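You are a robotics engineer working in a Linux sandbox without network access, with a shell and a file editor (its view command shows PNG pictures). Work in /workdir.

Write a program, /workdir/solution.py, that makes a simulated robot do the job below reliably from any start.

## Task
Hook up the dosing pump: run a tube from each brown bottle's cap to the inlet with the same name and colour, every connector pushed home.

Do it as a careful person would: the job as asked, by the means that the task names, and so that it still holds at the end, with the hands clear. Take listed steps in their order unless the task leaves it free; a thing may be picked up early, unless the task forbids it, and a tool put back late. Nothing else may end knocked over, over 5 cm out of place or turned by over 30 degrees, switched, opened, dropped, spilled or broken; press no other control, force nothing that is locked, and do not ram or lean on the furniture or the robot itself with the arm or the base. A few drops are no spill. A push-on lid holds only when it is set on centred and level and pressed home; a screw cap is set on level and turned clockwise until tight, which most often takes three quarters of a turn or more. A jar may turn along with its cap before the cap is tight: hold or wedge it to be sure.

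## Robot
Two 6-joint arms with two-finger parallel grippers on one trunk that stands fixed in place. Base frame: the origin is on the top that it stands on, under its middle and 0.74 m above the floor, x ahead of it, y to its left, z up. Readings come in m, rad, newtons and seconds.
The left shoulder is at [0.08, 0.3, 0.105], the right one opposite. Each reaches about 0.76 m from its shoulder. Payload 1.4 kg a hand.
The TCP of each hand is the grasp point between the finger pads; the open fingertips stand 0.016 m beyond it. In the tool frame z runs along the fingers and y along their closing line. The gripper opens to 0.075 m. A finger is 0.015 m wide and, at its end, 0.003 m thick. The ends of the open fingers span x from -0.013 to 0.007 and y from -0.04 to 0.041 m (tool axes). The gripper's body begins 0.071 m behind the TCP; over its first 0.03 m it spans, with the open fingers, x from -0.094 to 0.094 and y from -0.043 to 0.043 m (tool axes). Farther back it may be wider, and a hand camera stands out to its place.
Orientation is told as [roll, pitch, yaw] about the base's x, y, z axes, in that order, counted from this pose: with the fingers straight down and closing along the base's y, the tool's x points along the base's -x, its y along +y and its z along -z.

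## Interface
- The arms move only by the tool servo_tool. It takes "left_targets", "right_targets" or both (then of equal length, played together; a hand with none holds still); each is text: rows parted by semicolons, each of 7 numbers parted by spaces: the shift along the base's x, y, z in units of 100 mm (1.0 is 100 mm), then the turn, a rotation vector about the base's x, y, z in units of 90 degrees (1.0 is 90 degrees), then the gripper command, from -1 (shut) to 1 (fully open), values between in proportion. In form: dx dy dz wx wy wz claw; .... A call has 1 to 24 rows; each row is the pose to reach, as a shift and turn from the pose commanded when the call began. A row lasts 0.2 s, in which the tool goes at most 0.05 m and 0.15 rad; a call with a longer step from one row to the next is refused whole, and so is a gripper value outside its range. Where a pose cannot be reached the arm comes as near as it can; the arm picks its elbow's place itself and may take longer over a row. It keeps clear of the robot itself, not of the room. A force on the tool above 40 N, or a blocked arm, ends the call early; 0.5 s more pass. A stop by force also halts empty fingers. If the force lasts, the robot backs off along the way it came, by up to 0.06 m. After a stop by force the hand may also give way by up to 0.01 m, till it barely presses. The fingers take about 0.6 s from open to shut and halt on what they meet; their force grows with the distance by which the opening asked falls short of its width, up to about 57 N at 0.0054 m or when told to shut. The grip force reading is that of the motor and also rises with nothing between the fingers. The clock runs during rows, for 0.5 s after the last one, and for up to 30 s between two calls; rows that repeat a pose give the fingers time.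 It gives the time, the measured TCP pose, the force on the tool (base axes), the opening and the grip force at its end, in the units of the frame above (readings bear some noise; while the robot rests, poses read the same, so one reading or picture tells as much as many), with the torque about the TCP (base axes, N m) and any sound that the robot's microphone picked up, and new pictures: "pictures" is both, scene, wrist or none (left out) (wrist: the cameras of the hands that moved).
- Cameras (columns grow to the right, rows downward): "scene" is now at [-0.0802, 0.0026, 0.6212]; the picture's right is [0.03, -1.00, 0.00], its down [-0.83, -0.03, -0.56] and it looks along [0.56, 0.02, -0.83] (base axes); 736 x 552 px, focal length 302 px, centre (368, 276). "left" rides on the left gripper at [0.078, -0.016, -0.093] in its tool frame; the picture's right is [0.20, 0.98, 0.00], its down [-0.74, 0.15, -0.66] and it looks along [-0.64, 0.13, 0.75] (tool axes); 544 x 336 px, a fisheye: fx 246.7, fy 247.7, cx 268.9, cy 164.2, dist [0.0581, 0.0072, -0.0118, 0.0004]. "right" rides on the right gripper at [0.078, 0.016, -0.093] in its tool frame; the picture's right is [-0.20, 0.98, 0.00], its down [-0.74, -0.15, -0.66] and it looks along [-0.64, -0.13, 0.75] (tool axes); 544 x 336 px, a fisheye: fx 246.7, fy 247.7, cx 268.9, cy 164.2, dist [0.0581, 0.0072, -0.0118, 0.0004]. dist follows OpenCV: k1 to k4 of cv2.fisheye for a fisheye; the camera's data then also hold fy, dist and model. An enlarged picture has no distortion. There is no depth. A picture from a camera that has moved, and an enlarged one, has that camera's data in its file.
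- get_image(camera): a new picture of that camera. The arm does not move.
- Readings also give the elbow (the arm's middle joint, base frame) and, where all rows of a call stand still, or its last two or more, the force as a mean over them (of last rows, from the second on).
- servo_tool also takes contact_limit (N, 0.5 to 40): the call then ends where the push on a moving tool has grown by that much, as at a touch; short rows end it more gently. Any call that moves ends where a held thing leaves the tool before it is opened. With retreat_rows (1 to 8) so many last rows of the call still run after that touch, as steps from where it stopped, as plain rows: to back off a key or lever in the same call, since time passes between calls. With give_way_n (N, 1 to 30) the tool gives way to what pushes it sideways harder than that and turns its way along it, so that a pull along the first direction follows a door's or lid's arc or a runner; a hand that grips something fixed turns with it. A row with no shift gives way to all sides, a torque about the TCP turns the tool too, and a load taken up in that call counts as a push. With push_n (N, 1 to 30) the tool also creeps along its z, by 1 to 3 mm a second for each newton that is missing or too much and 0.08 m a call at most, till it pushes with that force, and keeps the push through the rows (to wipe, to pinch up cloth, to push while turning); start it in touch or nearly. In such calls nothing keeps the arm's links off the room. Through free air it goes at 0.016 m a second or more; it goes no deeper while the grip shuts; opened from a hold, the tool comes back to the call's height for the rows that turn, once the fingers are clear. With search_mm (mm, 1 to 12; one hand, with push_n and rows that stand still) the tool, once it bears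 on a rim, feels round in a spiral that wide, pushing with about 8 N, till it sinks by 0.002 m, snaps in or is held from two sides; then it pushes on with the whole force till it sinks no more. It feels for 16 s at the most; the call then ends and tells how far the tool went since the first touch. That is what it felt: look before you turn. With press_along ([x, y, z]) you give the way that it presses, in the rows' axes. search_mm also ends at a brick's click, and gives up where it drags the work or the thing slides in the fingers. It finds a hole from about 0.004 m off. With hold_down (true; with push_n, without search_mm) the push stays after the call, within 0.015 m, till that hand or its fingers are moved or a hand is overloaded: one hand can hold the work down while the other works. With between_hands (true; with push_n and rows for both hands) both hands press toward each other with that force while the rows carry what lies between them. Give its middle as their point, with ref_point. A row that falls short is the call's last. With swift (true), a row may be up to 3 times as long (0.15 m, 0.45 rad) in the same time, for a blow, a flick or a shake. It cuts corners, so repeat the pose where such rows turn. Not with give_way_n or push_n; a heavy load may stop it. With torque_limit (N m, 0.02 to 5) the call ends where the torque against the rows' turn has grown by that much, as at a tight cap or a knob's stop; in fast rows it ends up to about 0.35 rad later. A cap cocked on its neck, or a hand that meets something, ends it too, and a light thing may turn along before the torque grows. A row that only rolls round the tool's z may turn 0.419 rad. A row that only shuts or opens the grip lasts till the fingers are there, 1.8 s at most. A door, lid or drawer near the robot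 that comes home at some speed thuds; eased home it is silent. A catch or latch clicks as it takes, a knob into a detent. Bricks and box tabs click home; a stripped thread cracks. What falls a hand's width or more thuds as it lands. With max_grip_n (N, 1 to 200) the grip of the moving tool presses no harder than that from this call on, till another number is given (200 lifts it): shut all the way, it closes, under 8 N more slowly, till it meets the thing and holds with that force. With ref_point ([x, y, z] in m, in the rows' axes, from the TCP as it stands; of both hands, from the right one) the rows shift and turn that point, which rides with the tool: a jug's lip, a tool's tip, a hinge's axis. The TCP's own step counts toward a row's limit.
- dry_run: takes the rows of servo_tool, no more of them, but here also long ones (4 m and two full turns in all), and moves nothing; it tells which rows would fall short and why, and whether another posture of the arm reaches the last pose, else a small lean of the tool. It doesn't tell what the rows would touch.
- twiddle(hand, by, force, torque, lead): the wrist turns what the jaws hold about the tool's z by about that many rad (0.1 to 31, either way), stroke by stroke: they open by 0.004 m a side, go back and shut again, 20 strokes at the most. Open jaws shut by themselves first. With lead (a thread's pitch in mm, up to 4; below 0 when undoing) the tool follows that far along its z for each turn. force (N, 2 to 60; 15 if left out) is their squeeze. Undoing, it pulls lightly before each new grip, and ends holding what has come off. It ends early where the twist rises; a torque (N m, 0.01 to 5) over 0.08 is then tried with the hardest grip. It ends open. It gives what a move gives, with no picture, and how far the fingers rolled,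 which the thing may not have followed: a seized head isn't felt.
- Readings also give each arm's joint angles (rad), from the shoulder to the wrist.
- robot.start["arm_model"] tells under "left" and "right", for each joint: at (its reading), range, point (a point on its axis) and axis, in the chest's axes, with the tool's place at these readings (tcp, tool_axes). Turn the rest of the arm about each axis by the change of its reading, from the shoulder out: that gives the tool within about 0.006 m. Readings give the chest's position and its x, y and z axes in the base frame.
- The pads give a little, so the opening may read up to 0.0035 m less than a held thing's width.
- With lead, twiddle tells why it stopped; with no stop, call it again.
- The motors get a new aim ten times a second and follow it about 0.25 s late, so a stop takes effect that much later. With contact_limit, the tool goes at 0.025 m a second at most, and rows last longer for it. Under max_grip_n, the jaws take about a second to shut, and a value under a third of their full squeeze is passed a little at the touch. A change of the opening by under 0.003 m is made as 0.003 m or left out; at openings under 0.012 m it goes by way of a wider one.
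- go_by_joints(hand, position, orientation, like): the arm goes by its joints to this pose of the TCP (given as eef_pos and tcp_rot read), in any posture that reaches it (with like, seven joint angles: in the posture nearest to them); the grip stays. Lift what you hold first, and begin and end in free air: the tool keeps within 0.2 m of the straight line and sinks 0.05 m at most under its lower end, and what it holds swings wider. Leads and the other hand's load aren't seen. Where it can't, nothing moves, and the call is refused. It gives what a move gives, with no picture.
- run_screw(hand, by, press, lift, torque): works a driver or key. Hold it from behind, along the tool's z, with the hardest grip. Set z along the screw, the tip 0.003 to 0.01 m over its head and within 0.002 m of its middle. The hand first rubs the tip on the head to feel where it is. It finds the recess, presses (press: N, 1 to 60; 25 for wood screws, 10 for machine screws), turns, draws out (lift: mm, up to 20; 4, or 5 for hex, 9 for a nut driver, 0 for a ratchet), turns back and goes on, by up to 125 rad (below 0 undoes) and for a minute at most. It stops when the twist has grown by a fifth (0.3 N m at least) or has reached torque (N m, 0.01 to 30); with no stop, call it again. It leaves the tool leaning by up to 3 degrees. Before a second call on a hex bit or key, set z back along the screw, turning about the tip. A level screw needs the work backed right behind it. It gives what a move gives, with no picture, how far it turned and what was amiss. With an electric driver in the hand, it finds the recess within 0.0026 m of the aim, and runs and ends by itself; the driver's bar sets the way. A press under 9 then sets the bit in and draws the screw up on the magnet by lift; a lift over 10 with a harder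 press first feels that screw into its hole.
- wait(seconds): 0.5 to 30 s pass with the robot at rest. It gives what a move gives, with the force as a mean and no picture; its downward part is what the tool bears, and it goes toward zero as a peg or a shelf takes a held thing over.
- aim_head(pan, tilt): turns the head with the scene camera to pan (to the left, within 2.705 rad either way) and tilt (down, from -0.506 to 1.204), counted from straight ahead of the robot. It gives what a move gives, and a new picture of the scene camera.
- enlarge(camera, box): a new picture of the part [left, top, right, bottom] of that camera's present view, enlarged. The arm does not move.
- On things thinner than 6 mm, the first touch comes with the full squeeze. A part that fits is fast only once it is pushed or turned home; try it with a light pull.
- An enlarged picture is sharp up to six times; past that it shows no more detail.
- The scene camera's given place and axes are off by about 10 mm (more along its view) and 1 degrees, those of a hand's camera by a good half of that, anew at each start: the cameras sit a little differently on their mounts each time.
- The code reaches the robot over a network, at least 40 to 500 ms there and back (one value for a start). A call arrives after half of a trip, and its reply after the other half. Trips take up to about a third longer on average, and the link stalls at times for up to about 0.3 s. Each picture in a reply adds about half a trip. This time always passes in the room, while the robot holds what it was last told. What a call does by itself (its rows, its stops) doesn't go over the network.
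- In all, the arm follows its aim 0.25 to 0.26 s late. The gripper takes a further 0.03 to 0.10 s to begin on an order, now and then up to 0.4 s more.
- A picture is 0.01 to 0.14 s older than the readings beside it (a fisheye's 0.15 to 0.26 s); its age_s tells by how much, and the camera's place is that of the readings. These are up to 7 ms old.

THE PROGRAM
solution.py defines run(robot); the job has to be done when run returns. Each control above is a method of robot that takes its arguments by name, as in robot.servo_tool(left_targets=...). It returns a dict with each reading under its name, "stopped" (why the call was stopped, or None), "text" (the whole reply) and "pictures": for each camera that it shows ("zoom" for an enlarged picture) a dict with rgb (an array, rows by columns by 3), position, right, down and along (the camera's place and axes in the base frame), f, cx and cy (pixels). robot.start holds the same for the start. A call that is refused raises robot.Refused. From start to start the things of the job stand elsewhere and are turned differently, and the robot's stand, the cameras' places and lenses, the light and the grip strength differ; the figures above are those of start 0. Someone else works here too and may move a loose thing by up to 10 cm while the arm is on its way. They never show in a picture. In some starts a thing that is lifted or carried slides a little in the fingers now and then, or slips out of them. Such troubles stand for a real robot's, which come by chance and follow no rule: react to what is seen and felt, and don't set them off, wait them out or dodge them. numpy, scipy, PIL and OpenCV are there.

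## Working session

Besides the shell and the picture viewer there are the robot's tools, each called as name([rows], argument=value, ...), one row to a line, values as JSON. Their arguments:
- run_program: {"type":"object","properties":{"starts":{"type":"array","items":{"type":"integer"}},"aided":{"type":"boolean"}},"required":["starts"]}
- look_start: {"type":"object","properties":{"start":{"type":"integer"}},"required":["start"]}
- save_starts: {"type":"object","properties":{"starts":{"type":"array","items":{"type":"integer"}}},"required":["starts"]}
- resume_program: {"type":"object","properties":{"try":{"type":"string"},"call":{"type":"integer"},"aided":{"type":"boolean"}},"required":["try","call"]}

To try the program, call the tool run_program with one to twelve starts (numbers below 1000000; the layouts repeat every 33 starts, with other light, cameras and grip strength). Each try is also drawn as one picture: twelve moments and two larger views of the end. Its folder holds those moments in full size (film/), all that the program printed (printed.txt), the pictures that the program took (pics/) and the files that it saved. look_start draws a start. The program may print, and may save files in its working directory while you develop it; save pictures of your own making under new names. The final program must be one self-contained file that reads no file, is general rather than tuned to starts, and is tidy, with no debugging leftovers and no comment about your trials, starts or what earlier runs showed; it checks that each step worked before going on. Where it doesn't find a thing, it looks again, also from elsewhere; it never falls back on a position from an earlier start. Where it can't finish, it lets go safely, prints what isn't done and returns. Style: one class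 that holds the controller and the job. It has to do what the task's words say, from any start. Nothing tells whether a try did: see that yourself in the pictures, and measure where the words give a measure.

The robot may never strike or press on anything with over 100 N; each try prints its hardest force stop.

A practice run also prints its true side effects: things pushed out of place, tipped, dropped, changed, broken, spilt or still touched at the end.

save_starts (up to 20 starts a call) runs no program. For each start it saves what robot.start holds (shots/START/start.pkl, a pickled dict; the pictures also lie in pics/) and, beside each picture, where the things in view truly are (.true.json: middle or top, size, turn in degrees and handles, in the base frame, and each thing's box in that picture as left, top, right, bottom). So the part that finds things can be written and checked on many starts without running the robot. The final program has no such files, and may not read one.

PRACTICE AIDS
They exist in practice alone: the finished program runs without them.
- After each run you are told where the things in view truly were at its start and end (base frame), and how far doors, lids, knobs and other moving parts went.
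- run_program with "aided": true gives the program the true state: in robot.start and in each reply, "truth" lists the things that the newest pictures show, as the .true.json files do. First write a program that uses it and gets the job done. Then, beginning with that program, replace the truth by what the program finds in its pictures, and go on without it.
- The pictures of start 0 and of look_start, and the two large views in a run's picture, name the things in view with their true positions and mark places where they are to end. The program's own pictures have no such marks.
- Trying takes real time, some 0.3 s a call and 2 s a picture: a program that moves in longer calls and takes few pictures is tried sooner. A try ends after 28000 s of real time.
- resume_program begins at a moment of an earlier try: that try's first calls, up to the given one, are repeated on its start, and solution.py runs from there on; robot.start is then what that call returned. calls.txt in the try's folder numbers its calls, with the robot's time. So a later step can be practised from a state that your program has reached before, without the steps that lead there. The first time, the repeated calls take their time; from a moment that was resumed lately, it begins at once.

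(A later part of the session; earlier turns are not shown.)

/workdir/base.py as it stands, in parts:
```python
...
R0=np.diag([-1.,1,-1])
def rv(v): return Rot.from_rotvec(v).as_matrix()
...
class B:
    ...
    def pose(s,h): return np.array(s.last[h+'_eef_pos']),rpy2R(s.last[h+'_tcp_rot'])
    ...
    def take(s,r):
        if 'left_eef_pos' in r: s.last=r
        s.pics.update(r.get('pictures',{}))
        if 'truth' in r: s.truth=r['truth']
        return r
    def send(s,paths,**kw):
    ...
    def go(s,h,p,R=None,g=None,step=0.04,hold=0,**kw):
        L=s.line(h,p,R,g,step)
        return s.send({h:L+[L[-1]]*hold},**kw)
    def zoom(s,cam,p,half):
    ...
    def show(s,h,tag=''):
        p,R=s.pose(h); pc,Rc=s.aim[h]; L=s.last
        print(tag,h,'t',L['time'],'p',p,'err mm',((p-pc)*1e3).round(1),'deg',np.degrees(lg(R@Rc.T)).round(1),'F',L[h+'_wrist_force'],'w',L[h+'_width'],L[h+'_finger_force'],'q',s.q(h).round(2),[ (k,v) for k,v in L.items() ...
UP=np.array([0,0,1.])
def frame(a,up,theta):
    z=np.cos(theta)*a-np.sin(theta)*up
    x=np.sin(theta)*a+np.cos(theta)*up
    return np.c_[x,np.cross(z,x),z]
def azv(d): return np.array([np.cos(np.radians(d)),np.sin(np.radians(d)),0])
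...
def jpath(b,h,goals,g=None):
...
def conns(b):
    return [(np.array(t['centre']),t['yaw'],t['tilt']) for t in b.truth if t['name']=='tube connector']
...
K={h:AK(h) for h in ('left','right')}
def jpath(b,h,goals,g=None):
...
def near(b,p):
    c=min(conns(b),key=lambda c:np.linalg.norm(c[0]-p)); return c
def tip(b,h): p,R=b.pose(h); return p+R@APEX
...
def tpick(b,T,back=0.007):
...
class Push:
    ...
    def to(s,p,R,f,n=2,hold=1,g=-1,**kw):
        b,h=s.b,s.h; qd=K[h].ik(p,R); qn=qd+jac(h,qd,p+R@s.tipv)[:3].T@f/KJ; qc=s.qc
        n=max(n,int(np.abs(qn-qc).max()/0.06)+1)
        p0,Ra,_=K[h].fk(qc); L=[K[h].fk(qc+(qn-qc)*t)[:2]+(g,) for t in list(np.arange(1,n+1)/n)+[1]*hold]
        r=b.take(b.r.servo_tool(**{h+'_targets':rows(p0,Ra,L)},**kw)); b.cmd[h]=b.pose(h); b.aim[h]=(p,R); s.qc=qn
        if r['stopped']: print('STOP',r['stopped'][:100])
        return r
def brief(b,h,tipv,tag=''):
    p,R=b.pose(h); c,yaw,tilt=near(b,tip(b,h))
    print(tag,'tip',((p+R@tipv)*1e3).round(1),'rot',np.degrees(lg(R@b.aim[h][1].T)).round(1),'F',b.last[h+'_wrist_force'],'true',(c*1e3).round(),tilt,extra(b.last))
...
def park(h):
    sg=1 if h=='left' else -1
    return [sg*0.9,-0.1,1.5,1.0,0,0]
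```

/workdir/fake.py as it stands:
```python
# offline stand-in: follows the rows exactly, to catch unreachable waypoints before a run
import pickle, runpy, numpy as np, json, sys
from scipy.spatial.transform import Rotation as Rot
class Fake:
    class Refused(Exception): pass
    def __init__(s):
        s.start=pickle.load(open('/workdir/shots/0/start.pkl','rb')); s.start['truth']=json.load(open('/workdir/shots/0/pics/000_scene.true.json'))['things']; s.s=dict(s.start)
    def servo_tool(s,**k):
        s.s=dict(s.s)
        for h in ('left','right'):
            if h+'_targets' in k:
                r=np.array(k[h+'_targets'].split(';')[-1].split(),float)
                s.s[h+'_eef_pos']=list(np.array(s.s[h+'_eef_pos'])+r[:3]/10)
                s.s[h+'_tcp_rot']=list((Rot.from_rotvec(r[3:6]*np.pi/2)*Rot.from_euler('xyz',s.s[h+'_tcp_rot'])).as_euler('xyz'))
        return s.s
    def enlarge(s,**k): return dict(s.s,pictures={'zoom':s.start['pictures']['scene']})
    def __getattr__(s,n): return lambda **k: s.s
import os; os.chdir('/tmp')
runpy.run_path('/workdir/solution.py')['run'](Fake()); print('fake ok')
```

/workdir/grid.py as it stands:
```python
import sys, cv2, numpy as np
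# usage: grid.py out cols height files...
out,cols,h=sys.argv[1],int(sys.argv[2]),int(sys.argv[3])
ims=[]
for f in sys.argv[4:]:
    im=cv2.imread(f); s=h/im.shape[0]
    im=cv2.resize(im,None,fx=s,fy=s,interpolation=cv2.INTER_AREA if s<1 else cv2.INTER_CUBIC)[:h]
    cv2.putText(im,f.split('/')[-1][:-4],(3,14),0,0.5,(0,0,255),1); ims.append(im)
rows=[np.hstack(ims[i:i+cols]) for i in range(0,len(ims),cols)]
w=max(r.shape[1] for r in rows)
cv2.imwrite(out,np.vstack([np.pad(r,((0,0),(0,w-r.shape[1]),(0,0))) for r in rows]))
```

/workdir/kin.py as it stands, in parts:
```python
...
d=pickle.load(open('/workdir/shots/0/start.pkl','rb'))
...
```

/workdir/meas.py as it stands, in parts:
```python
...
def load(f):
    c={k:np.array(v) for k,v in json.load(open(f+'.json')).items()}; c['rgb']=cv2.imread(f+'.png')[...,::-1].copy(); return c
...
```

```bash
cd /workdir && cat > lay.py <<'E'
import json,glob,numpy as np
import matplotlib
E
python3 lay.py; python3 - <<'E'
import json,glob,numpy as np
for s in range(33):
    T=[]
    for f in glob.glob(f'/workdir/shots/{s}/pics/*.true.json'):
        for t in json.load(open(f))['things']:
            if t['name']=='tube connector':
                k=(tuple(t['centre']),t['yaw'],t['tilt'])
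                if k not in T: T.append(k)
    T.sort(key=lambda k:(k[0][1]<0,k[0][0]))
    print(s,' '.join('(%d,%d,%d|%d%s)'%(k[0][0]*1e3,k[0][1]*1e3,k[0][2]*1e3,k[1] if abs(k[1])<90 else (k[1]+360)%360-180,'' if k[2]>86 else ' t%d'%k[2]) for k in T))
E
```

```text
0 (227,217,6|10) (271,295,6|-4) (312,327,6|1) (387,345,6|3) (232,-197,6|-5) (269,-275,6|2) (321,-167,6|1) (410,-148,6|3)
1 (250,230,6|5) (305,260,6|15) (373,325,6|-11) (401,327,6|-1) (293,-262,6|5) (305,-163,6|-7) (344,-229,6|-1) (391,-167,6|-1)
2 (306,223,6|-11) (338,330,6|-5) (340,266,6|-1) (370,211,6|-2) (260,-268,6|-7) (339,-229,6|0) (355,-283,6|-2)
3 (250,339,6|1) (330,329,6|-3) (346,181,6|-2) (418,233,6|-5) (260,-155,6|1) (286,-306,6|-3) (326,-164,6|-3) (377,-260,6|-5)
4 (243,229,6|-3) (336,334,6|-3) (417,326,6|-4) (436,126,6|-57) (223,-297,6|-11) (291,-256,6|-4) (313,-160,6|-3) (378,-166,6|-5)
5 (324,344,6|-2) (389,337,6|-6) (393,285,6|0) (460,266,6|-3) (310,-150,6|-2) (353,-156,6|-4) (393,-209,6|0) (436,-228,6|-3)
6 (245,223,6|5) (292,217,10|11) (326,287,6|-3) (405,299,6|-1) (289,-269,6|5) (300,-206,6|-3) (365,-271,6|7) (400,-195,6|-1)
7 (322,322,6|-11) (334,193,6|-12) (365,245,6|-4) (417,345,6|-5) (234,-287,6|-2) (286,-168,6|-4) (330,-248,6|-4) (376,-147,6|-5)
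8 (264,214,6|-2) (312,229,6|-2) (356,177,6|-3) (367,340,6|6) (282,-265,6|-1) (316,-271,6|-3) (326,-316,6|-4) (422,-151,6|6)
9 (264,332,6|-4) (295,189,6|-1) (362,228,6|0) (381,313,6|0) (231,-161,6|-4) (290,-305,6|-1) (360,-266,6|0) (385,-181,6|0)
10 (337,219,6|-5) (376,248,6|-2) (387,333,6|-1) (415,182,6|-1) (290,-273,6|-5) (359,-246,6|-2) (379,-161,6|-1) (409,-312,6|-1)
11 (232,295,6|2) (288,173,6|-1) (353,325,6|-5) (416,246,6|-3) (248,-199,6|2) (276,-321,6|-1) (313,-167,6|-5) (389,-247,6|-3)
12 (258,222,6|6) (333,238,6|3) (373,183,6|5) (378,331,6|-6) (310,-270,6|6) (313,-158,6|-5) (345,-255,6|0) (414,-309,6|5)
13 (248,260,6|0) (309,281,6|-5) (347,195,6|-3) (410,202,6|-10) (245,-234,6|0) (317,-281,6|-8) (374,-200,6|12) (386,-293,6|-15)
14 (235,249,6|-1) (309,251,6|-16) (355,326,6|-11) (371,224,6|2) (242,-155,6|-10) (273,-232,6|-17) (366,-218,6|32) (390,-269,6|2)
15 (309,296,6|0) (354,182,9|-26) (358,310,6|0) (399,271,6|1) (228,-292,6|-11) (304,-195,6|-7) (354,-184,6|0) (408,-223,6|1)
16 (268,227,6|-1) (301,333,6|0) (344,230,6|-1) (412,242,6|-2) (257,-267,6|-1) (305,-161,6|0) (335,-264,6|-1) (392,-251,6|-2)
17 (275,368,6|-16) (352,311,6|-3) (402,301,6|-7) (422,226,6|-4) (239,-168,6|-17) (343,-190,6|-8) (362,-100,6|18) (384,-267,6|-4)
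18 (260,205,6|-7) (279,342,6|-3) (391,319,6|2) (466,206,-4|-29 t77) (251,-282,6|-14) (273,-151,6|-5) (334,-263,6|-8) (418,-175,6|3)
19 (305,254,6|-2) (379,184,6|-6) (420,216,6|5) (421,343,6|-7) (287,-240,6|-2) (326,-307,6|-6) (362,-148,6|-7) (463,-276,6|5)
20 (235,235,6|1) (252,338,6|1) (302,295,6|2) (326,219,6|8) (278,-256,6|8) (289,-154,6|9) (318,-199,6|2) (398,-270,6|8)
21 (283,217,6|-1) (305,274,6|0) (344,294,6|1) (400,193,6|5) (274,-277,6|-1) (297,-219,6|-4) (312,-284,6|-5) (381,-191,6|20)
22 (269,226,6|-1) (317,278,6|3) (364,338,6|5) (411,255,6|1) (264,-268,6|-1) (344,-216,6|3) (403,-154,6|5) (416,-239,6|1)
23 (262,333,6|2) (307,200,6|19) (342,312,6|-3) (256,-161,6|0) (296,-266,6|6) (311,-181,6|-4) (418,-280,6|11)
24 (262,212,6|-6) (333,299,6|3) (347,213,6|4) (380,345,6|3) (215,-279,6|-7) (362,-194,6|5) (382,-281,6|4) (403,-149,6|3)
25 (243,237,6|11) (291,315,6|-3) (306,222,6|-1) (411,301,6|-2) (263,-178,6|-1) (269,-271,6|-4) (339,-247,6|14) (396,-193,6|-2)
26 (232,225,6|4) (258,284,6|1) (368,337,6|-9) (410,221,6|-10) (266,-268,6|5) (300,-152,6|-2) (302,-207,6|17) (326,-266,6|-10)
27 (326,251,6|-1) (370,337,6|5) (405,222,6|3) (471,343,6|0) (316,-243,6|-1) (412,-155,6|5) (432,-271,6|3) (471,-151,6|0)
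28 (257,343,6|-2) (268,233,6|10) (352,238,6|-25) (371,224,6|3) (253,-238,6|5) (305,-258,6|0) (415,-268,6|6)
29 (318,310,6|-5) (328,248,6|4) (371,321,6|-13) (424,267,6|0) (273,-181,6|-6) (296,-162,6|-17) (339,-246,6|-4) (423,-227,6|0)
30 (240,212,6|10) (280,315,6|4) (342,347,6|2) (379,235,6|5) (326,-273,6|7) (389,-256,6|5) (429,-137,6|18)
31 (289,234,6|-6) (316,329,6|5) (353,301,6|5) (385,248,6|4) (238,-258,6|-6) (362,-163,6|5) (400,-191,6|5) (420,-245,6|4)
32 (240,294,6|2) (250,214,6|13) (334,280,6|-12) (372,203,6|-10) (244,-270,6|-10) (247,-199,6|-4) (336,-206,6|-9) (360,-268,6|11)Traceback (most recent call last):
  File "/workdir/lay.py", line 2, in <module>
    import matplotlib
ModuleNotFoundError: No module named 'matplotlib'
```

```bash
cd /workdir && rm lay.py; python3 - <<'E'
import json,glob,numpy as np,pickle,collections
names=collections.Counter()
for s in range(33):
    for f in glob.glob(f'/workdir/shots/{s}/pics/*.true.json'):
        for t in json.load(open(f))['things']: names[t['name']]+=1
print(names)
for s in (0,1,5,22):
    st=pickle.load(open(f'shots/{s}/start.pkl','rb'))
    print(s,st['chest position'],st['arm_model']['left']['point'][0],st['arm_model']['right']['point'][0],st['head pan, tilt'],[k for k in st][:40] if s==0 else '')
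    for c in st['pictures'].values(): print({k:(np.round(v,3).tolist() if k!='model' else v) for k,v in c.items() if k!='rgb'})
E
ls shots/22/pics; cat runs/025_start0/calls.txt | head -5 | cut -c1-300
```

```text
Counter({'tube connector': 780, 'feed tube': 396, 'catch bottle': 198, 'marine feed bottle': 99, 'violet feed bottle': 60, 'black divider': 36, 'thumb nut': 15})
0 [0.0, -0.0001, 0.1049] [0.06, 0.3, -0.0409] [0.06, -0.3, -0.0409] [0.033, 0.974] ['stopped', 'text', 'time', 'left_eef_pos', 'left_tcp_rot', 'left_wrist_force', 'left_wrist_torque', 'left_width', 'left_finger_force', 'left_joint angles', 'left_elbow', 'right_eef_pos', 'right_tcp_rot', 'right_wrist_force', 'right_wrist_torque', 'right_width', 'right_finger_force', 'right_joint angles', 'right_elbow', 'chest position', 'chest axes', 'head pan, tilt', 'pictures', 'arm_model']
{'position': [-0.08, 0.003, 0.621], 'right': [0.032, -1.0, 0.0], 'down': [-0.826, -0.027, -0.562], 'along': [0.562, 0.018, -0.827], 'f': 301.9, 'cx': 368.0, 'cy': 276.0, 'age_s': 0.052}
{'position': [0.321, -0.28, 0.213], 'right': [0.206, 0.978, 0.005], 'down': [0.75, -0.161, 0.641], 'along': [0.628, -0.128, -0.767], 'f': 246.7, 'cx': 268.9, 'cy': 164.2, 'fy': 247.7, 'dist': [0.058, 0.007, -0.012, 0.0], 'model': 'fisheye', 'age_s': 0.234}
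{'position': [0.322, 0.28, 0.221], 'right': [-0.205, 0.979, -0.005], 'down': [0.746, 0.159, 0.647], 'along': [0.634, 0.129, -0.762], 'f': 246.7, 'cx': 268.9, 'cy': 164.2, 'fy': 247.7, 'dist': [0.058, 0.007, -0.012, 0.0], 'model': 'fisheye', 'age_s': 0.184}
1 [-0.0001, 0.0002, 0.1049] [0.06, 0.3, -0.0409] [0.06, -0.3, -0.0409] [-0.171, 0.916] 
{'position': [-0.078, -0.014, 0.626], 'right': [-0.17, -0.986, 0.0], 'down': [-0.782, 0.135, -0.608], 'along': [0.6, -0.103, -0.794], 'f': 314.8, 'cx': 368.0, 'cy': 276.0, 'age_s': 0.032}
{'position': [0.32, -0.28, 0.218], 'right': [0.205, 0.979, 0.004], 'down': [0.754, -0.16, 0.636], 'along': [0.623, -0.128, -0.771], 'f': 246.7, 'cx': 268.9, 'cy': 164.2, 'fy': 247.7, 'dist': [0.058, 0.007, -0.012, 0.0], 'model': 'fisheye', 'age_s': 0.19}
{'position': [0.32, 0.28, 0.223], 'right': [-0.204, 0.979, -0.003], 'down': [0.749, 0.158, 0.643], 'along': [0.63, 0.129, -0.766], 'f': 246.7, 'cx': 268.9, 'cy': 164.2, 'fy': 247.7, 'dist': [0.058, 0.007, -0.012, 0.0], 'model': 'fisheye', 'age_s': 0.227}
5 [0.0001, 0.0001, 0.1051] [0.06, 0.3, -0.0409] [0.06, -0.3, -0.0409] [0.188, 0.85] 
{'position': [-0.073, 0.016, 0.632], 'right': [0.187, -0.982, 0.0], 'down': [-0.738, -0.14, -0.66], 'along': [0.648, 0.124, -0.751], 'f': 288.6, 'cx': 368.0, 'cy': 276.0, 'age_s': 0.052}
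{'position': [0.323, -0.28, 0.216], 'right': [0.206, 0.979, 0.001], 'down': [0.758, -0.16, 0.633], 'along': [0.619, -0.13, -0.774], 'f': 246.7, 'cx': 268.9, 'cy': 164.2, 'fy': 247.7, 'dist': [0.058, 0.007, -0.012, 0.0], 'model': 'fisheye', 'age_s': 0.213}
{'position': [0.321, 0.28, 0.208], 'right': [-0.205, 0.979, -0.003], 'down': [0.748, 0.159, 0.644], 'along': [0.631, 0.13, -0.765], 'f': 246.7, 'cx': 268.9, 'cy': 164.2, 'fy': 247.7, 'dist': [0.058, 0.007, -0.012, 0.0], 'model': 'fisheye', 'age_s': 0.218}
22 [-0.0001, -0.0002, 0.105] [0.06, 0.3, -0.0409] [0.06, -0.3, -0.0409] [0.061, 0.984] 
{'position': [-0.081, 0.005, 0.62], 'right': [0.06, -0.998, 0.0], 'down': [-0.832, -0.05, -0.553], 'along': [0.552, 0.033, -0.833], 'f': 379.8, 'cx': 368.0, 'cy': 276.0, 'age_s': 0.039}
{'position': [0.32, -0.28, 0.219], 'right': [0.205, 0.979, 0.002], 'down': [0.757, -0.16, 0.633], 'along': [0.62, -0.128, -0.774], 'f': 246.7, 'cx': 268.9, 'cy': 164.2, 'fy': 247.7, 'dist': [0.058, 0.007, -0.012, 0.0], 'model': 'fisheye', 'age_s': 0.179}
{'position': [0.321, 0.281, 0.223], 'right': [-0.202, 0.979, -0.004], 'down': [0.751, 0.158, 0.641], 'along': [0.629, 0.126, -0.767], 'f': 246.7, 'cx': 268.9, 'cy': 164.2, 'fy': 247.7, 'dist': [0.058, 0.007, -0.012, 0.0], 'model': 'fisheye', 'age_s': 0.237}
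000_left.json
000_left.png
000_left.true.json
000_right.json
000_right.png
000_right.true.json
000_scene.json
000_scene.png
000_scene.true.json
1 3.8 s servo_tool
2 4.1 s enlarge
3 6.5 s servo_tool
4 8.3 s servo_tool
5 8.4 s enlarge
```

```bash
cd /workdir && python3 grid.py v/a.png 4 400 runs/025_start0/pics/{018,022,030,033}_zoom.png runs/026_start0/pics/{068,072,074,076}_zoom.png
```

```text
(no output)
```

View /workdir/v/a.png

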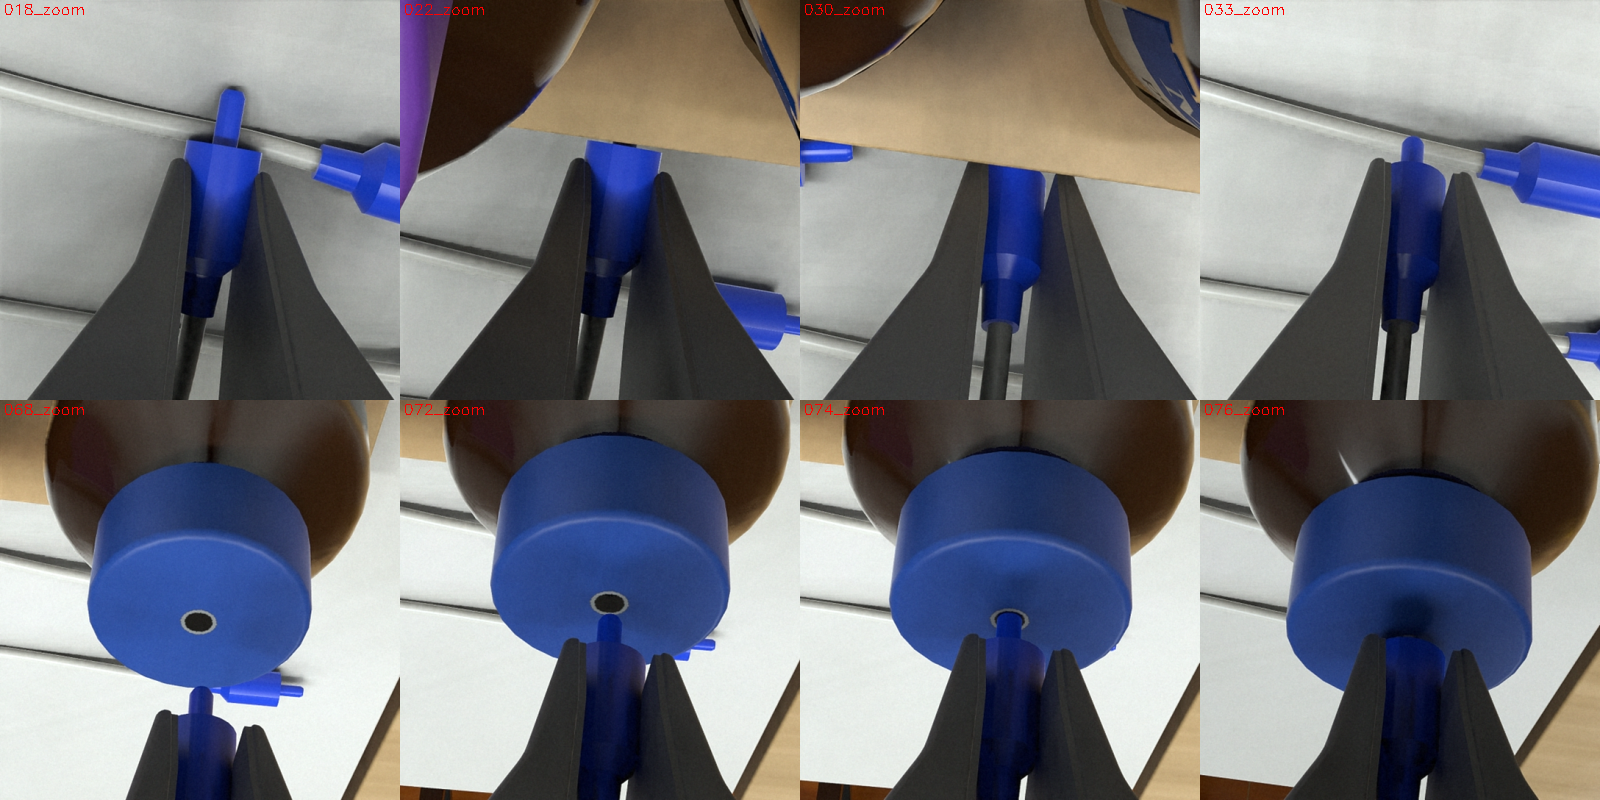

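```bash
cd /workdir && cat > e12.py <<'E'
TH=np.radians(62)
def inhand(b,h,tag=''):
    p,R=b.pose(h); c,yaw,tilt=near(b,tip(b,h)); print(tag,h,'true',c*1e3,yaw,tilt,'tool',(R.T@(c-p)*1e3).round(1),'w',b.last[h+'_width'])
def pivot(b,h,y,o,yo,lean=0.5):
    a=np.array([np.sin(TH),0,np.cos(TH)]); tipv=np.array([-0.0019,0,0.0109])+a*0.021
    z=lambda: b.zoom(h,b.pose(h)[0]+b.pose(h)[1]@[0.0,0,0.012],45)
    b.send({h:jpath(b,h,[([0.35,y,0.07],R0)]),o:jpath(b,o,[([0.37,yo,0.08],R0)])},pictures='both'); z()
    b.go(h,[0.295,y,0.05],R0); b.go(h,[0.29,y,0.0],R0,step=0.01,contact_limit=4,pictures='both'); brief(b,h,tipv,'touch')
    z0=b.pose(h)[0][2]+0.011
    b.go(h,[0.28,y,z0+0.004],R0); b.go(h,[0.255,y,z0],R0)
    b.go(h,[0.215,y,z0],R0,step=0.01,contact_limit=3,pictures='both'); brief(b,h,tipv,'wall'); z()
    p=b.pose(h)[0]
    b.go(h,p,max_grip_n=3,hold=2); b.show(h)
    P=Push(b,h,tipv); fv=np.array([0.007,0,0.016])
    for F,psi,up in ((3,0,0.002),(5,0,0.005),(6,0,0.008),(6,0.15,0.009),(6,0.3,0.010),(6,0.4,0.010),(6,lean,0.010)):
        R=rv([0,psi,0])@R0; pn,Rn=b.pose(h); t=pn+Rn@fv; t[1:]=(p+R0@fv+UP*up)[1:]
        P.to(t-R@fv,R,np.array([-F,0,0]),pictures='scene',hold=2); brief(b,h,tipv,'%s pull %d'%(psi,F))
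    z()
    P.to(t-R@fv,R,np.array([-2,0,0]),hold=3,max_grip_n=200)
    P.to(p+[0.04,0,0.03],R0,np.zeros(3),pictures='both'); brief(b,h,tipv,'off'); inhand(b,h); z()
    b.go(h,[0.34,y,0.06],R0)
def run(robot):
    b=B(robot); C=conns(b)
    T={}
    for h,p in (('left',[0.387,0.345,0]),('right',[0.41,-0.148,0])):
        c,yaw,_=near(b,np.array(p)); T[h]=(c,azv(yaw-90))
    tpick(b,T,0.010)
    b.send({'left':jpath(b,'left',[([0.36,0.25,0.08],R0)]),'right':jpath(b,'right',[([0.37,-0.05,0.08],R0)])},pictures='both')
    pivot(b,'left',0.255,'right',-0.02)
    pivot(b,'right',-0.155,'left',0.12)
E
cat base.py e12.py > solution.py; python3 fake.py | tail -1
```

```text
fake ok
```

run_program(starts=[0], aided=true)

```text
start 0: the program ran to its end; ended at 72 s after 53 calls; force stops 0; side effects: feed tube a is still touched; feed tube is still touched; picture: runs/028_start0/film.png
truly, at the start (base frame, m): feed tube middle [0.398, 0.099, 0.003]; tube connector middle [0.41, -0.148, 0.006], turned 3.0 degrees; tube connector middle [0.387, 0.345, 0.006], turned -177.0 degrees; feed tube middle [0.255, -0.028, 0.004]; tube connector middle [0.269, -0.275, 0.006], turned 2.0 degrees; tube connector middle [0.227, 0.217, 0.006], turned -170.0 degrees; feed tube middle [0.317, 0.08, 0.003]; tube connector middle [0.321, -0.167, 0.006], turned 1.0 degrees; tube connector middle [0.312, 0.327, 0.006], turned -179.0 degrees; feed tube middle [0.251, 0.049, 0.003]; tube connector middle [0.232, -0.197, 0.006], turned -5.0 degrees; tube connector middle [0.271, 0.295, 0.006], turned 176.0 degrees; catch bottle middle [0.3, -0.383, 0.046], turned 90.0 degrees; catch bottle middle [0.3, -0.467, 0.046], turned 90.0 degrees; marine feed bottle middle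 [0.175, 0.295, 0.055], turned 90.0 degrees; black divider middle [0.395, 0.525, 0.03], turned 90.0 degrees
truly, at the end (base frame, m): feed tube middle [0.427, 0.006, 0.064]; tube connector middle [0.341, -0.155, 0.04], turned -69.0 degrees; tube connector middle [0.429, 0.132, 0.07], turned -79.0 degrees; feed tube middle [0.255, -0.028, 0.004]; tube connector middle [0.269, -0.275, 0.006], turned 2.0 degrees; tube connector middle [0.227, 0.217, 0.006], turned -170.0 degrees; feed tube middle [0.317, 0.08, 0.003]; tube connector middle [0.321, -0.167, 0.006], turned 1.0 degrees; tube connector middle [0.312, 0.327, 0.006], turned -179.0 degrees; feed tube middle [0.25, 0.049, 0.003]; tube connector middle [0.232, -0.197, 0.006], turned -5.0 degrees; tube connector middle [0.268, 0.295, 0.006], turned 173.0 degrees; amber feed bottle middle [0.175, -0.115, 0.055], turned 90.0 degrees; citrus feed bottle middle [0.175, -0.195, 0.055], turned 90.0 degrees; dosing pump middle [0.184, 0.049, 0.039], turned 90.0 degrees; violet feed bottle middle [0.175, 0.215, 0.055], turned 90.0 degrees
 261.  24.] 25 []
0 pull 6 tip [204.4 253.6  24.5] rot [-0.5  1.2 -0.2] F [6.4, -0.9, -0.6] true [226. 261.  25.] 23 []
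0.15 pull 6 tip [203.7 254.4  24.4] rot [ 0.2 -0.1  0.2] F [5.1, -0.5, -2.6] true [226. 261.  24.] 26 []
0.3 pull 6 tip [202.6 254.6  27.4] rot [ 0.5 -0.3  0.1] F [4.6, -0.8, -2.4] true [226. 261.  25.] 27 []
0.4 pull 6 tip [166.9 255.5  51.1] rot [0.6 9.1 0.4] F [-0.3, -0.7, -0.4] true [224. 263.  20.] 10 []
0.5 pull 6 tip [147.  251.5  50. ] rot [-0.4  6.5  1.2] F [4.7, -1.5, 2.2] true [228. 260.  32.] 70 []
off tip [251.9 253.3  46.4] rot [-0.4  1.8 -0.3] F [0.6, 1.1, 0.0] true [268. 295.   6.] 90 []
 left true [268. 295.   6.] 173.0 90 tool [-0.5 42.  60.3] w 0.0004
STOPPED stopped in row 4 (right hand): the force on the tool changed by as much as was asked; the 
touch tip [ 276.9 -156.9    4.2] rot [ 0.3 -0.8  0.2] F [-0.4, 0.6, 0.9] true [ 288. -157.    9.] 64 ["stopped in row 4 (right hand): the force on the tool changed by as much as was asked; the commanded pose now lies on the row's line, as far along as the tool got"]
STOPPED stopped in row 5 (right hand): the force on the tool changed by as much as was asked; the 
wall tip [ 224.3 -150.4   16.8] rot [ 1.  -3.4 -0.4] F [-1.6, -0.2, -0.6] true [ 234. -150.   22.] 61 ["stopped in row 5 (right hand): the force on the tool changed by as much as was asked; the commanded pose now lies on the row's line, as far along as the tool got"]
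 right t 55.2 p [ 0.2398 -0.1508  0.0386] err mm [0.1 0.1 0.1] deg [0. 0. 0.] F [-0.3, -0.1, -0.3] w 0.011 6.1 q [ 0.6  -0.01  2.17  0.92  1.59  0.61] []
0 pull 3 tip [ 220.  -151.2   20.8] rot [0.2 0.5 0.1] F [1.0, 0.3, -0.7] true [ 233. -149.   25.] 60 []
0 pull 5 tip [ 213.8 -151.4   24.5] rot [0. 2. 0.] F [3.7, 0.5, 1.5] true [ 230. -150.   26.] 45 []
0 pull 6 tip [ 206.2 -150.9   27.1] rot [0.1 2.6 0.5] F [7.1, 0.0, 1.9] true [ 227. -150.   25.] 31 []
0.15 pull 6 tip [ 205.2 -151.1   28.5] rot [ 0.  -0.5  0.1] F [4.7, -0.1, -1.2] true [ 228. -150.   24.] 33 []
0.3 pull 6 tip [ 204.3 -151.4   30.4] rot [-0.1 -0.5  0.5] F [5.0, -1.6, -1.4] true [ 228. -150.   22.] 36 []
0.4 pull 6 tip [ 203.8 -151.3   31.3] rot [-0.1 -0.8  0.3] F [5.2, -1.1, -0.5] true [ 229. -150.   21.] 37 []
0.5 pull 6 tip [ 203.2 -151.5   32.9] rot [ 0.1 -0.9  0.3] F [5.5, -0.9, 0.5] true [ 229. -150.   19.] 39 []
off tip [ 258.8 -148.6   49.6] rot [0.1 1.7 0.3] F [0.0, 0.3, -0.5] true [ 283. -148.   49.] 14 []
 right true [ 283. -148.   49.] -69.0 14 tool [-7.5  0.5 20.7] w 0.01
```

```bash
cd /workdir && cut -c1-170 runs/028_start0/printed.txt | head -22; python3 grid.py v/a.png 5 320 runs/028_start0/pics/*_zoom.png
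```

```text
STOPPED stopped in row 4 (left hand): the force on the tool changed by as much as was asked; the c
down left t 6.5 p [0.3875 0.3326 0.0159] err mm [-0.2  0.7  5.4] deg [ 0.2  0.2 -0.1] F [0.2, -0.6, 0.2] w 0.0342 0.1 q [ 0.25  0.46  1.87  0.96  2.04 -1.23] []
STOPPED stopped in row 4 (right hand): the force on the tool changed by as much as was asked; the 
down right t 10.8 p [ 0.4094 -0.1338  0.0245] err mm [ 0.1  1.1 14. ] deg [0.5 0.  0.3] F [-0.4, 0.6, -0.3] w 0.0342 0.1 q [ 0.69  0.86  1.18  1.41  1.95 -0.88] []
STOPPED stopped in row 4 (left hand): the force on the tool changed by as much as was asked; the c
touch tip [273.5 255.4   4.3] rot [-0.3 -0.   0.3] F [0.2, -0.3, 0.3] true [286. 261.  10.] 63 ["stopped in row 4 (left hand): the force on the tool changed by as much as
STOPPED stopped in row 5 (left hand): the force on the tool changed by as much as was asked; the c
wall tip [220.5 253.8  15.2] rot [-0.4 -3.   0.1] F [-0.2, -0.2, -1.5] true [233. 261.  20.] 60 ["stopped in row 5 (left hand): the force on the tool changed by as much a
 left t 27.9 p [0.2361 0.2537 0.0368] err mm [ 0.1 -0.3  0. ] deg [0.1 0.  0. ] F [-0.8, -0.2, -0.7] w 0.011 7.1 q [ 0.21 -0.17  2.33  0.93  1.58  0.21] []
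0 pull 3 tip [216.9 253.4  19.5] rot [-0.2  0.5  0. ] F [2.1, -0.8, -0.1] true [232. 260.  23.] 54 []
0 pull 5 tip [205.  254.2  23.7] rot [ 0.   3.2 -0.1] F [5.1, -0.6, -1.3] true [226. 261.  24.] 25 []
0 pull 6 tip [204.4 253.6  24.5] rot [-0.5  1.2 -0.2] F [6.4, -0.9, -0.6] true [226. 261.  25.] 23 []
0.15 pull 6 tip [203.7 254.4  24.4] rot [ 0.2 -0.1  0.2] F [5.1, -0.5, -2.6] true [226. 261.  24.] 26 []
0.3 pull 6 tip [202.6 254.6  27.4] rot [ 0.5 -0.3  0.1] F [4.6, -0.8, -2.4] true [226. 261.  25.] 27 []
0.4 pull 6 tip [166.9 255.5  51.1] rot [0.6 9.1 0.4] F [-0.3, -0.7, -0.4] true [224. 263.  20.] 10 []
0.5 pull 6 tip [147.  251.5  50. ] rot [-0.4  6.5  1.2] F [4.7, -1.5, 2.2] true [228. 260.  32.] 70 []
off tip [251.9 253.3  46.4] rot [-0.4  1.8 -0.3] F [0.6, 1.1, 0.0] true [268. 295.   6.] 90 []
 left true [268. 295.   6.] 173.0 90 tool [-0.5 42.  60.3] w 0.0004
STOPPED stopped in row 4 (right hand): the force on the tool changed by as much as was asked; the 
touch tip [ 276.9 -156.9    4.2] rot [ 0.3 -0.8  0.2] F [-0.4, 0.6, 0.9] true [ 288. -157.    9.] 64 ["stopped in row 4 (right hand): the force on the tool changed by as 
STOPPED stopped in row 5 (right hand): the force on the tool changed by as much as was asked; the 
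wall tip [ 224.3 -150.4   16.8] rot [ 1.  -3.4 -0.4] F [-1.6, -0.2, -0.6] true [ 234. -150.   22.] 61 ["stopped in row 5 (right hand): the force on the tool changed by as
```

View /workdir/v/a.png

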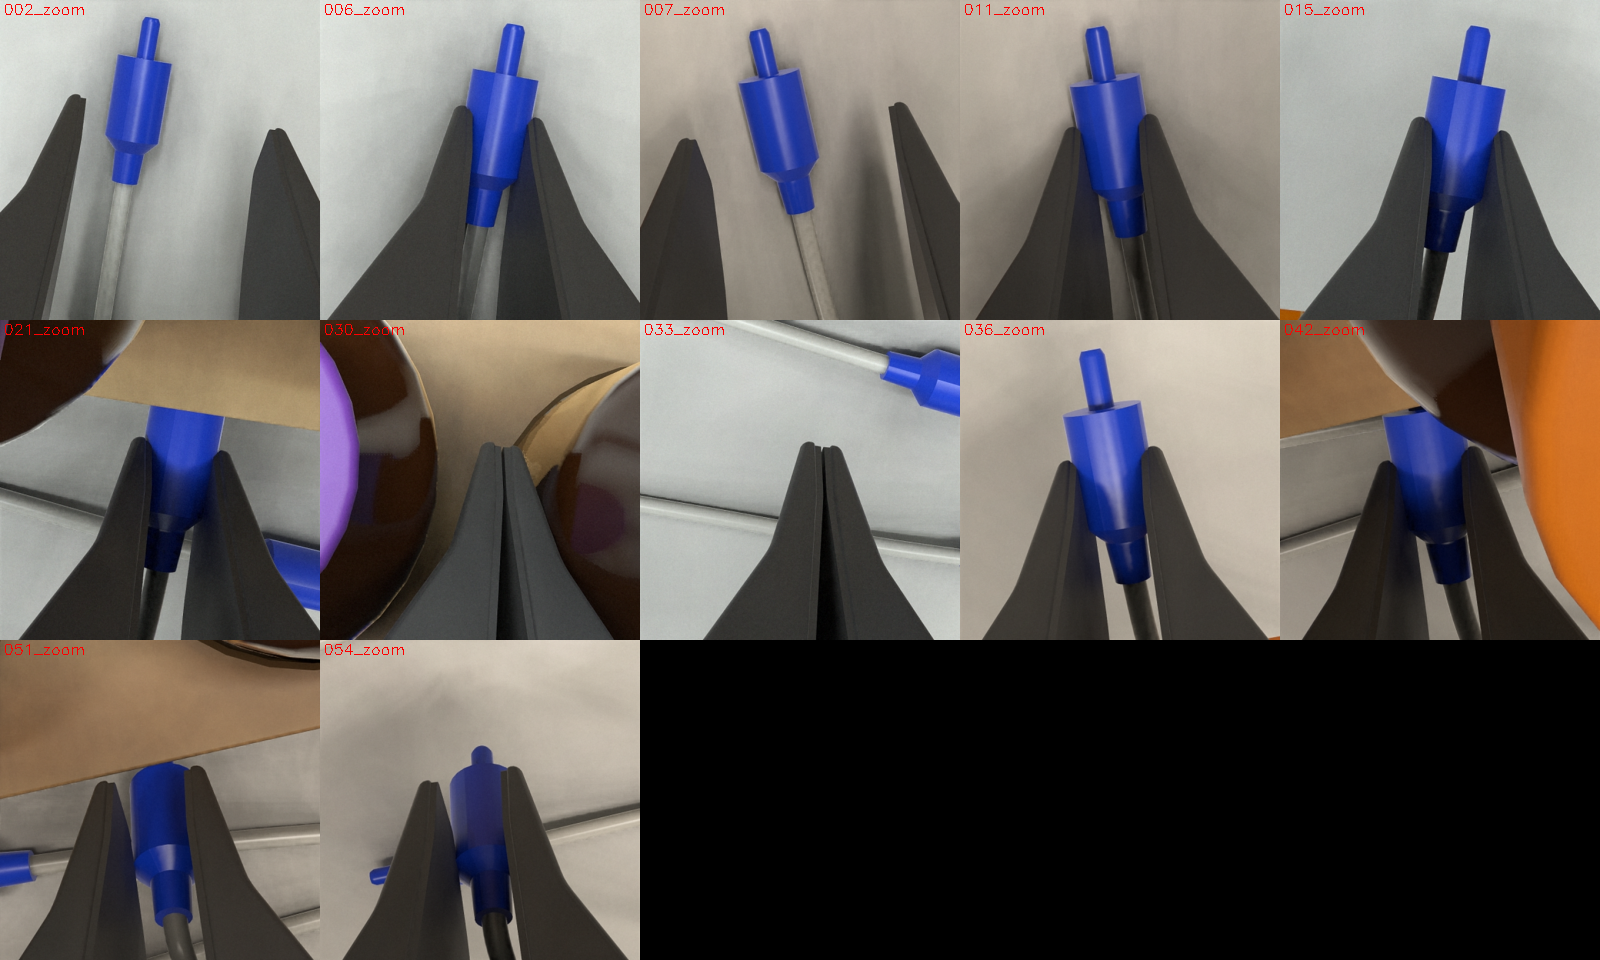

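```bash
cd /workdir && cat > e13.py <<'E'
TH=np.radians(62)
def allc(b,tag):
    b.take(b.r.get_image(camera='scene')); print(tag,[(tuple((c*1e3).round().astype(int).tolist()),y,t) for c,y,t in conns(b)])
def run(robot):
    b=B(robot); C=conns(b); h='left'
    c,yaw,_=near(b,np.array([0.271,0.295,0])); 
    c2,yaw2,_=near(b,np.array([0.269,-0.275,0]))
    for h,o,c,a,sg in (('right','left',c2,azv(yaw2-90),-1),):
        b.send({o:jpath(b,o,[park(o)])})
        tpick(b,{h:(c,a)},0.010); allc(b,'lift')
        F=lambda az,el:frame(azv(az)*np.cos(el)+UP*np.sin(el),UP*np.cos(el)-azv(az)*np.sin(el),TH)
        b.send({h:jpath(b,h,[([0.34,sg*0.22,0.18],F(sg*80,0.3))])}); allc(b,'a')
        b.send({h:jpath(b,h,[([0.36,sg*0.1,0.32],F(sg*45,0.6))])}); allc(b,'b')
        b.send({h:jpath(b,h,[([0.38,0,0.44],F(-sg*10,0.9))])}); allc(b,'c')
        b.send({h:jpath(b,h,[([0.39,-sg*0.1,0.52],F(-sg*45,1.2))])}); allc(b,'d')
        b.take(robot.wait(seconds=2)); allc(b,'d2')
        b.send({h:jpath(b,h,[([0.38,0,0.44],F(-sg*10,0.9))])}); allc(b,'c')
        b.send({h:jpath(b,h,[([0.36,sg*0.1,0.32],F(sg*45,0.6))])}); allc(b,'b')
        b.send({h:jpath(b,h,[([0.35,sg*0.22,0.18],F(sg*80,0.3))])}); allc(b,'a')
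        b.send({h:jpath(b,h,[([0.35,sg*0.3,0.06],F(sg*90,0.1))])}); allc(b,'e')
E
cat base.py e13.py > solution.py; python3 fake.py | tail -1
```

```text
lift [((410, -148, 6), 3.0, 90), ((387, 345, 6), -177.0, 90), ((269, -275, 6), 2.0, 90), ((227, 217, 6), -170.0, 88), ((321, -167, 6), 1.0, 90), ((312, 327, 6), -179.0, 90), ((232, -197, 6), -5.0, 90), ((271, 295, 6), 176.0, 90)]Traceback (most recent call last):
  File "/workdir/fake.py", line 19, in <module>
    runpy.run_path('/workdir/solution.py')['run'](Fake()); print('fake ok')
    ~~~~~~~~~~~~~~~~~~~~~~~~~~~~~~~~~~~~~~~~~~~~~^^^^^^^^
  File "/workdir/solution.py", line 289, in run
    b.send({h:jpath(b,h,[([0.34,sg*0.22,0.18],F(sg*80,0.3))])}); allc(b,'a')
              ~~~~~^^^^^^^^^^^^^^^^^^^^^^^^^^^^^^^^^^^^^^^^^^
  File "/workdir/solution.py", line 166, in jpath
    q=K[h].ik(np.array(G[0]),G[1]) if len(G)==2 else np.array(G,float); assert K[h].margin(q)>0,(h,G,q)
                                                                               ^^^^^^^^^^^^^^^^
AssertionError: ('right', ([0.34, -0.22, 0.18], array([[ 0.1224, -0.9848,  0.1232],
       [-0.6941, -0.1736, -0.6987],
       [ 0.7094,  0.    , -0.7048]])), array([ 0.7285,  0.4027,  1.4737,  1.7522, -0.6477, -0.8505]))
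```

run_program(starts=[0], aided=true)

```text
start 0: the program crashed; ended at 13 s after 8 calls; force stops 0; side effects: feed tube a is still touched; picture: runs/029_start0/film.png
truly, at the start (base frame, m): feed tube middle [0.398, 0.099, 0.003]; tube connector middle [0.41, -0.148, 0.006], turned 3.0 degrees; tube connector middle [0.387, 0.345, 0.006], turned -177.0 degrees; feed tube middle [0.255, -0.028, 0.004]; tube connector middle [0.269, -0.275, 0.006], turned 2.0 degrees; tube connector middle [0.227, 0.217, 0.006], turned -170.0 degrees; feed tube middle [0.317, 0.08, 0.003]; tube connector middle [0.321, -0.167, 0.006], turned 1.0 degrees; tube connector middle [0.312, 0.327, 0.006], turned -179.0 degrees; feed tube middle [0.251, 0.049, 0.003]; tube connector middle [0.232, -0.197, 0.006], turned -5.0 degrees; tube connector middle [0.271, 0.295, 0.006], turned 176.0 degrees; catch bottle middle [0.3, -0.383, 0.046], turned 90.0 degrees; catch bottle middle [0.3, -0.467, 0.046], turned 90.0 degrees; marine feed bottle middle [0.175, 0.295, 0.055], turned 90.0 degrees; black divider middle [0.395, 0.525, 0.03], turned 90.0 degrees
truly, at the end (base frame, m): feed tube middle [0.398, 0.099, 0.003]; tube connector middle [0.41, -0.148, 0.006], turned 3.0 degrees; tube connector middle [0.387, 0.345, 0.006], turned -177.0 degrees; feed tube middle [0.254, -0.017, 0.036]; tube connector middle [0.263, -0.249, 0.084], turned 9.0 degrees; tube connector middle [0.227, 0.222, 0.006], turned -169.0 degrees; feed tube middle [0.317, 0.08, 0.003]; tube connector middle [0.321, -0.167, 0.006], turned 1.0 degrees; tube connector middle [0.312, 0.327, 0.006], turned -179.0 degrees; feed tube middle [0.251, 0.049, 0.003]; tube connector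 middle [0.232, -0.197, 0.006], turned -5.0 degrees; tube connector middle [0.271, 0.295, 0.006], turned 176.0 degrees; citrus feed bottle middle [0.175, -0.195, 0.055], turned 90.0 degrees; catch bottle middle [0.3, -0.383, 0.046], turned 90.0 degrees; amber feed bottle middle [0.175, -0.115, 0.055], turned 90.0 degrees; thumb nut middle [0.185, -0.385, 0.033], turned 90.0 degrees
STOPPED stopped in row 4 (right hand): the force on the tool changed by as much as was asked; the 
down right t 8.6 p [ 0.2685 -0.2614  0.0223] err mm [-0.   0.5 11.8] deg [ 0.2  0.1 -0. ] F [0.1, 1.4, -0.1] w 0.0338 0.0 q [ 0.65  0.2   2.22  1.02  1.96 -0.9 ] []
lift [((410, -148, 6), 3.0, 90), ((387, 345, 6), -177.0, 90), ((263, -249, 84), 9.0, 68), ((227, 222, 6), -169.0, 89), ((321, -167, 6), 1.0, 90), ((312, 327, 6), -179.0, 90), ((232, -197, 6), -5.0, 90), ((271, 295, 6), 176.0, 90)]
Traceback (most recent call last):
  File "solution.py", line 289, in run
    b.send({h:jpath(b,h,[([0.34,sg*0.22,0.18],F(sg*80,0.3))])}); allc(b,'a')
              ~~~~~^^^^^^^^^^^^^^^^^^^^^^^^^^^^^^^^^^^^^^^^^^
  File "solution.py", line 166, in jpath
    q=K[h].ik(np.array(G[0]),G[1]) if len(G)==2 else np.array(G,float); assert K[h].margin(q)>0,(h,G,q)
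                                                                               ^^^^^^^^^^^^^^^^
AssertionError: ('right', ([0.34, -0.22, 0.18], array([[ 0.1224, -0.9848,  0.1232],
       [-0.6941, -0.1736, -0.6987],
       [ 0.7094,  0.    , -0.7048]])), array([ 0.7285,  0.4027,  1.4737,  1.7522, -0.6477, -0.8505]))
```

```bash
cd /workdir && cat > e13.py <<'E'
TH=np.radians(62)
def allc(b,tag):
    b.take(b.r.get_image(camera='scene')); print(tag,[(tuple((c*1e3).round().astype(int).tolist()),y,t) for c,y,t in conns(b)])
def HP(h,p,pitch,roll):
    p=np.array(p); d=p-K[h].base; az=np.arctan2(d[1],d[0])
    return p,rv([0,0,az])@rv([0,-np.radians(90-pitch),0])@R0@rv([0,0,roll])
def run(robot):
    b=B(robot); h='right'; sg=-1
    W=[([0.34,sg*0.25,0.2],70,-1.2),([0.36,sg*0.2,0.32],45,-1.3),([0.38,sg*0.15,0.42],20,-1.5),([0.38,sg*0.15,0.52],-5,-1.7),([0.38,sg*0.1,0.6],-25,-1.9)]
    for w in W+W[::-1][1:]:
        b.send({h:jpath(b,h,[HP(h,*w)])}); allc(b,w[0])
    b.send({h:jpath(b,h,[([0.35,sg*0.3,0.06],frame(azv(-90),UP,TH))])}); allc(b,'e')
E
cat base.py e13.py > solution.py; python3 fake.py | tail -1
```

```text
fake ok
```

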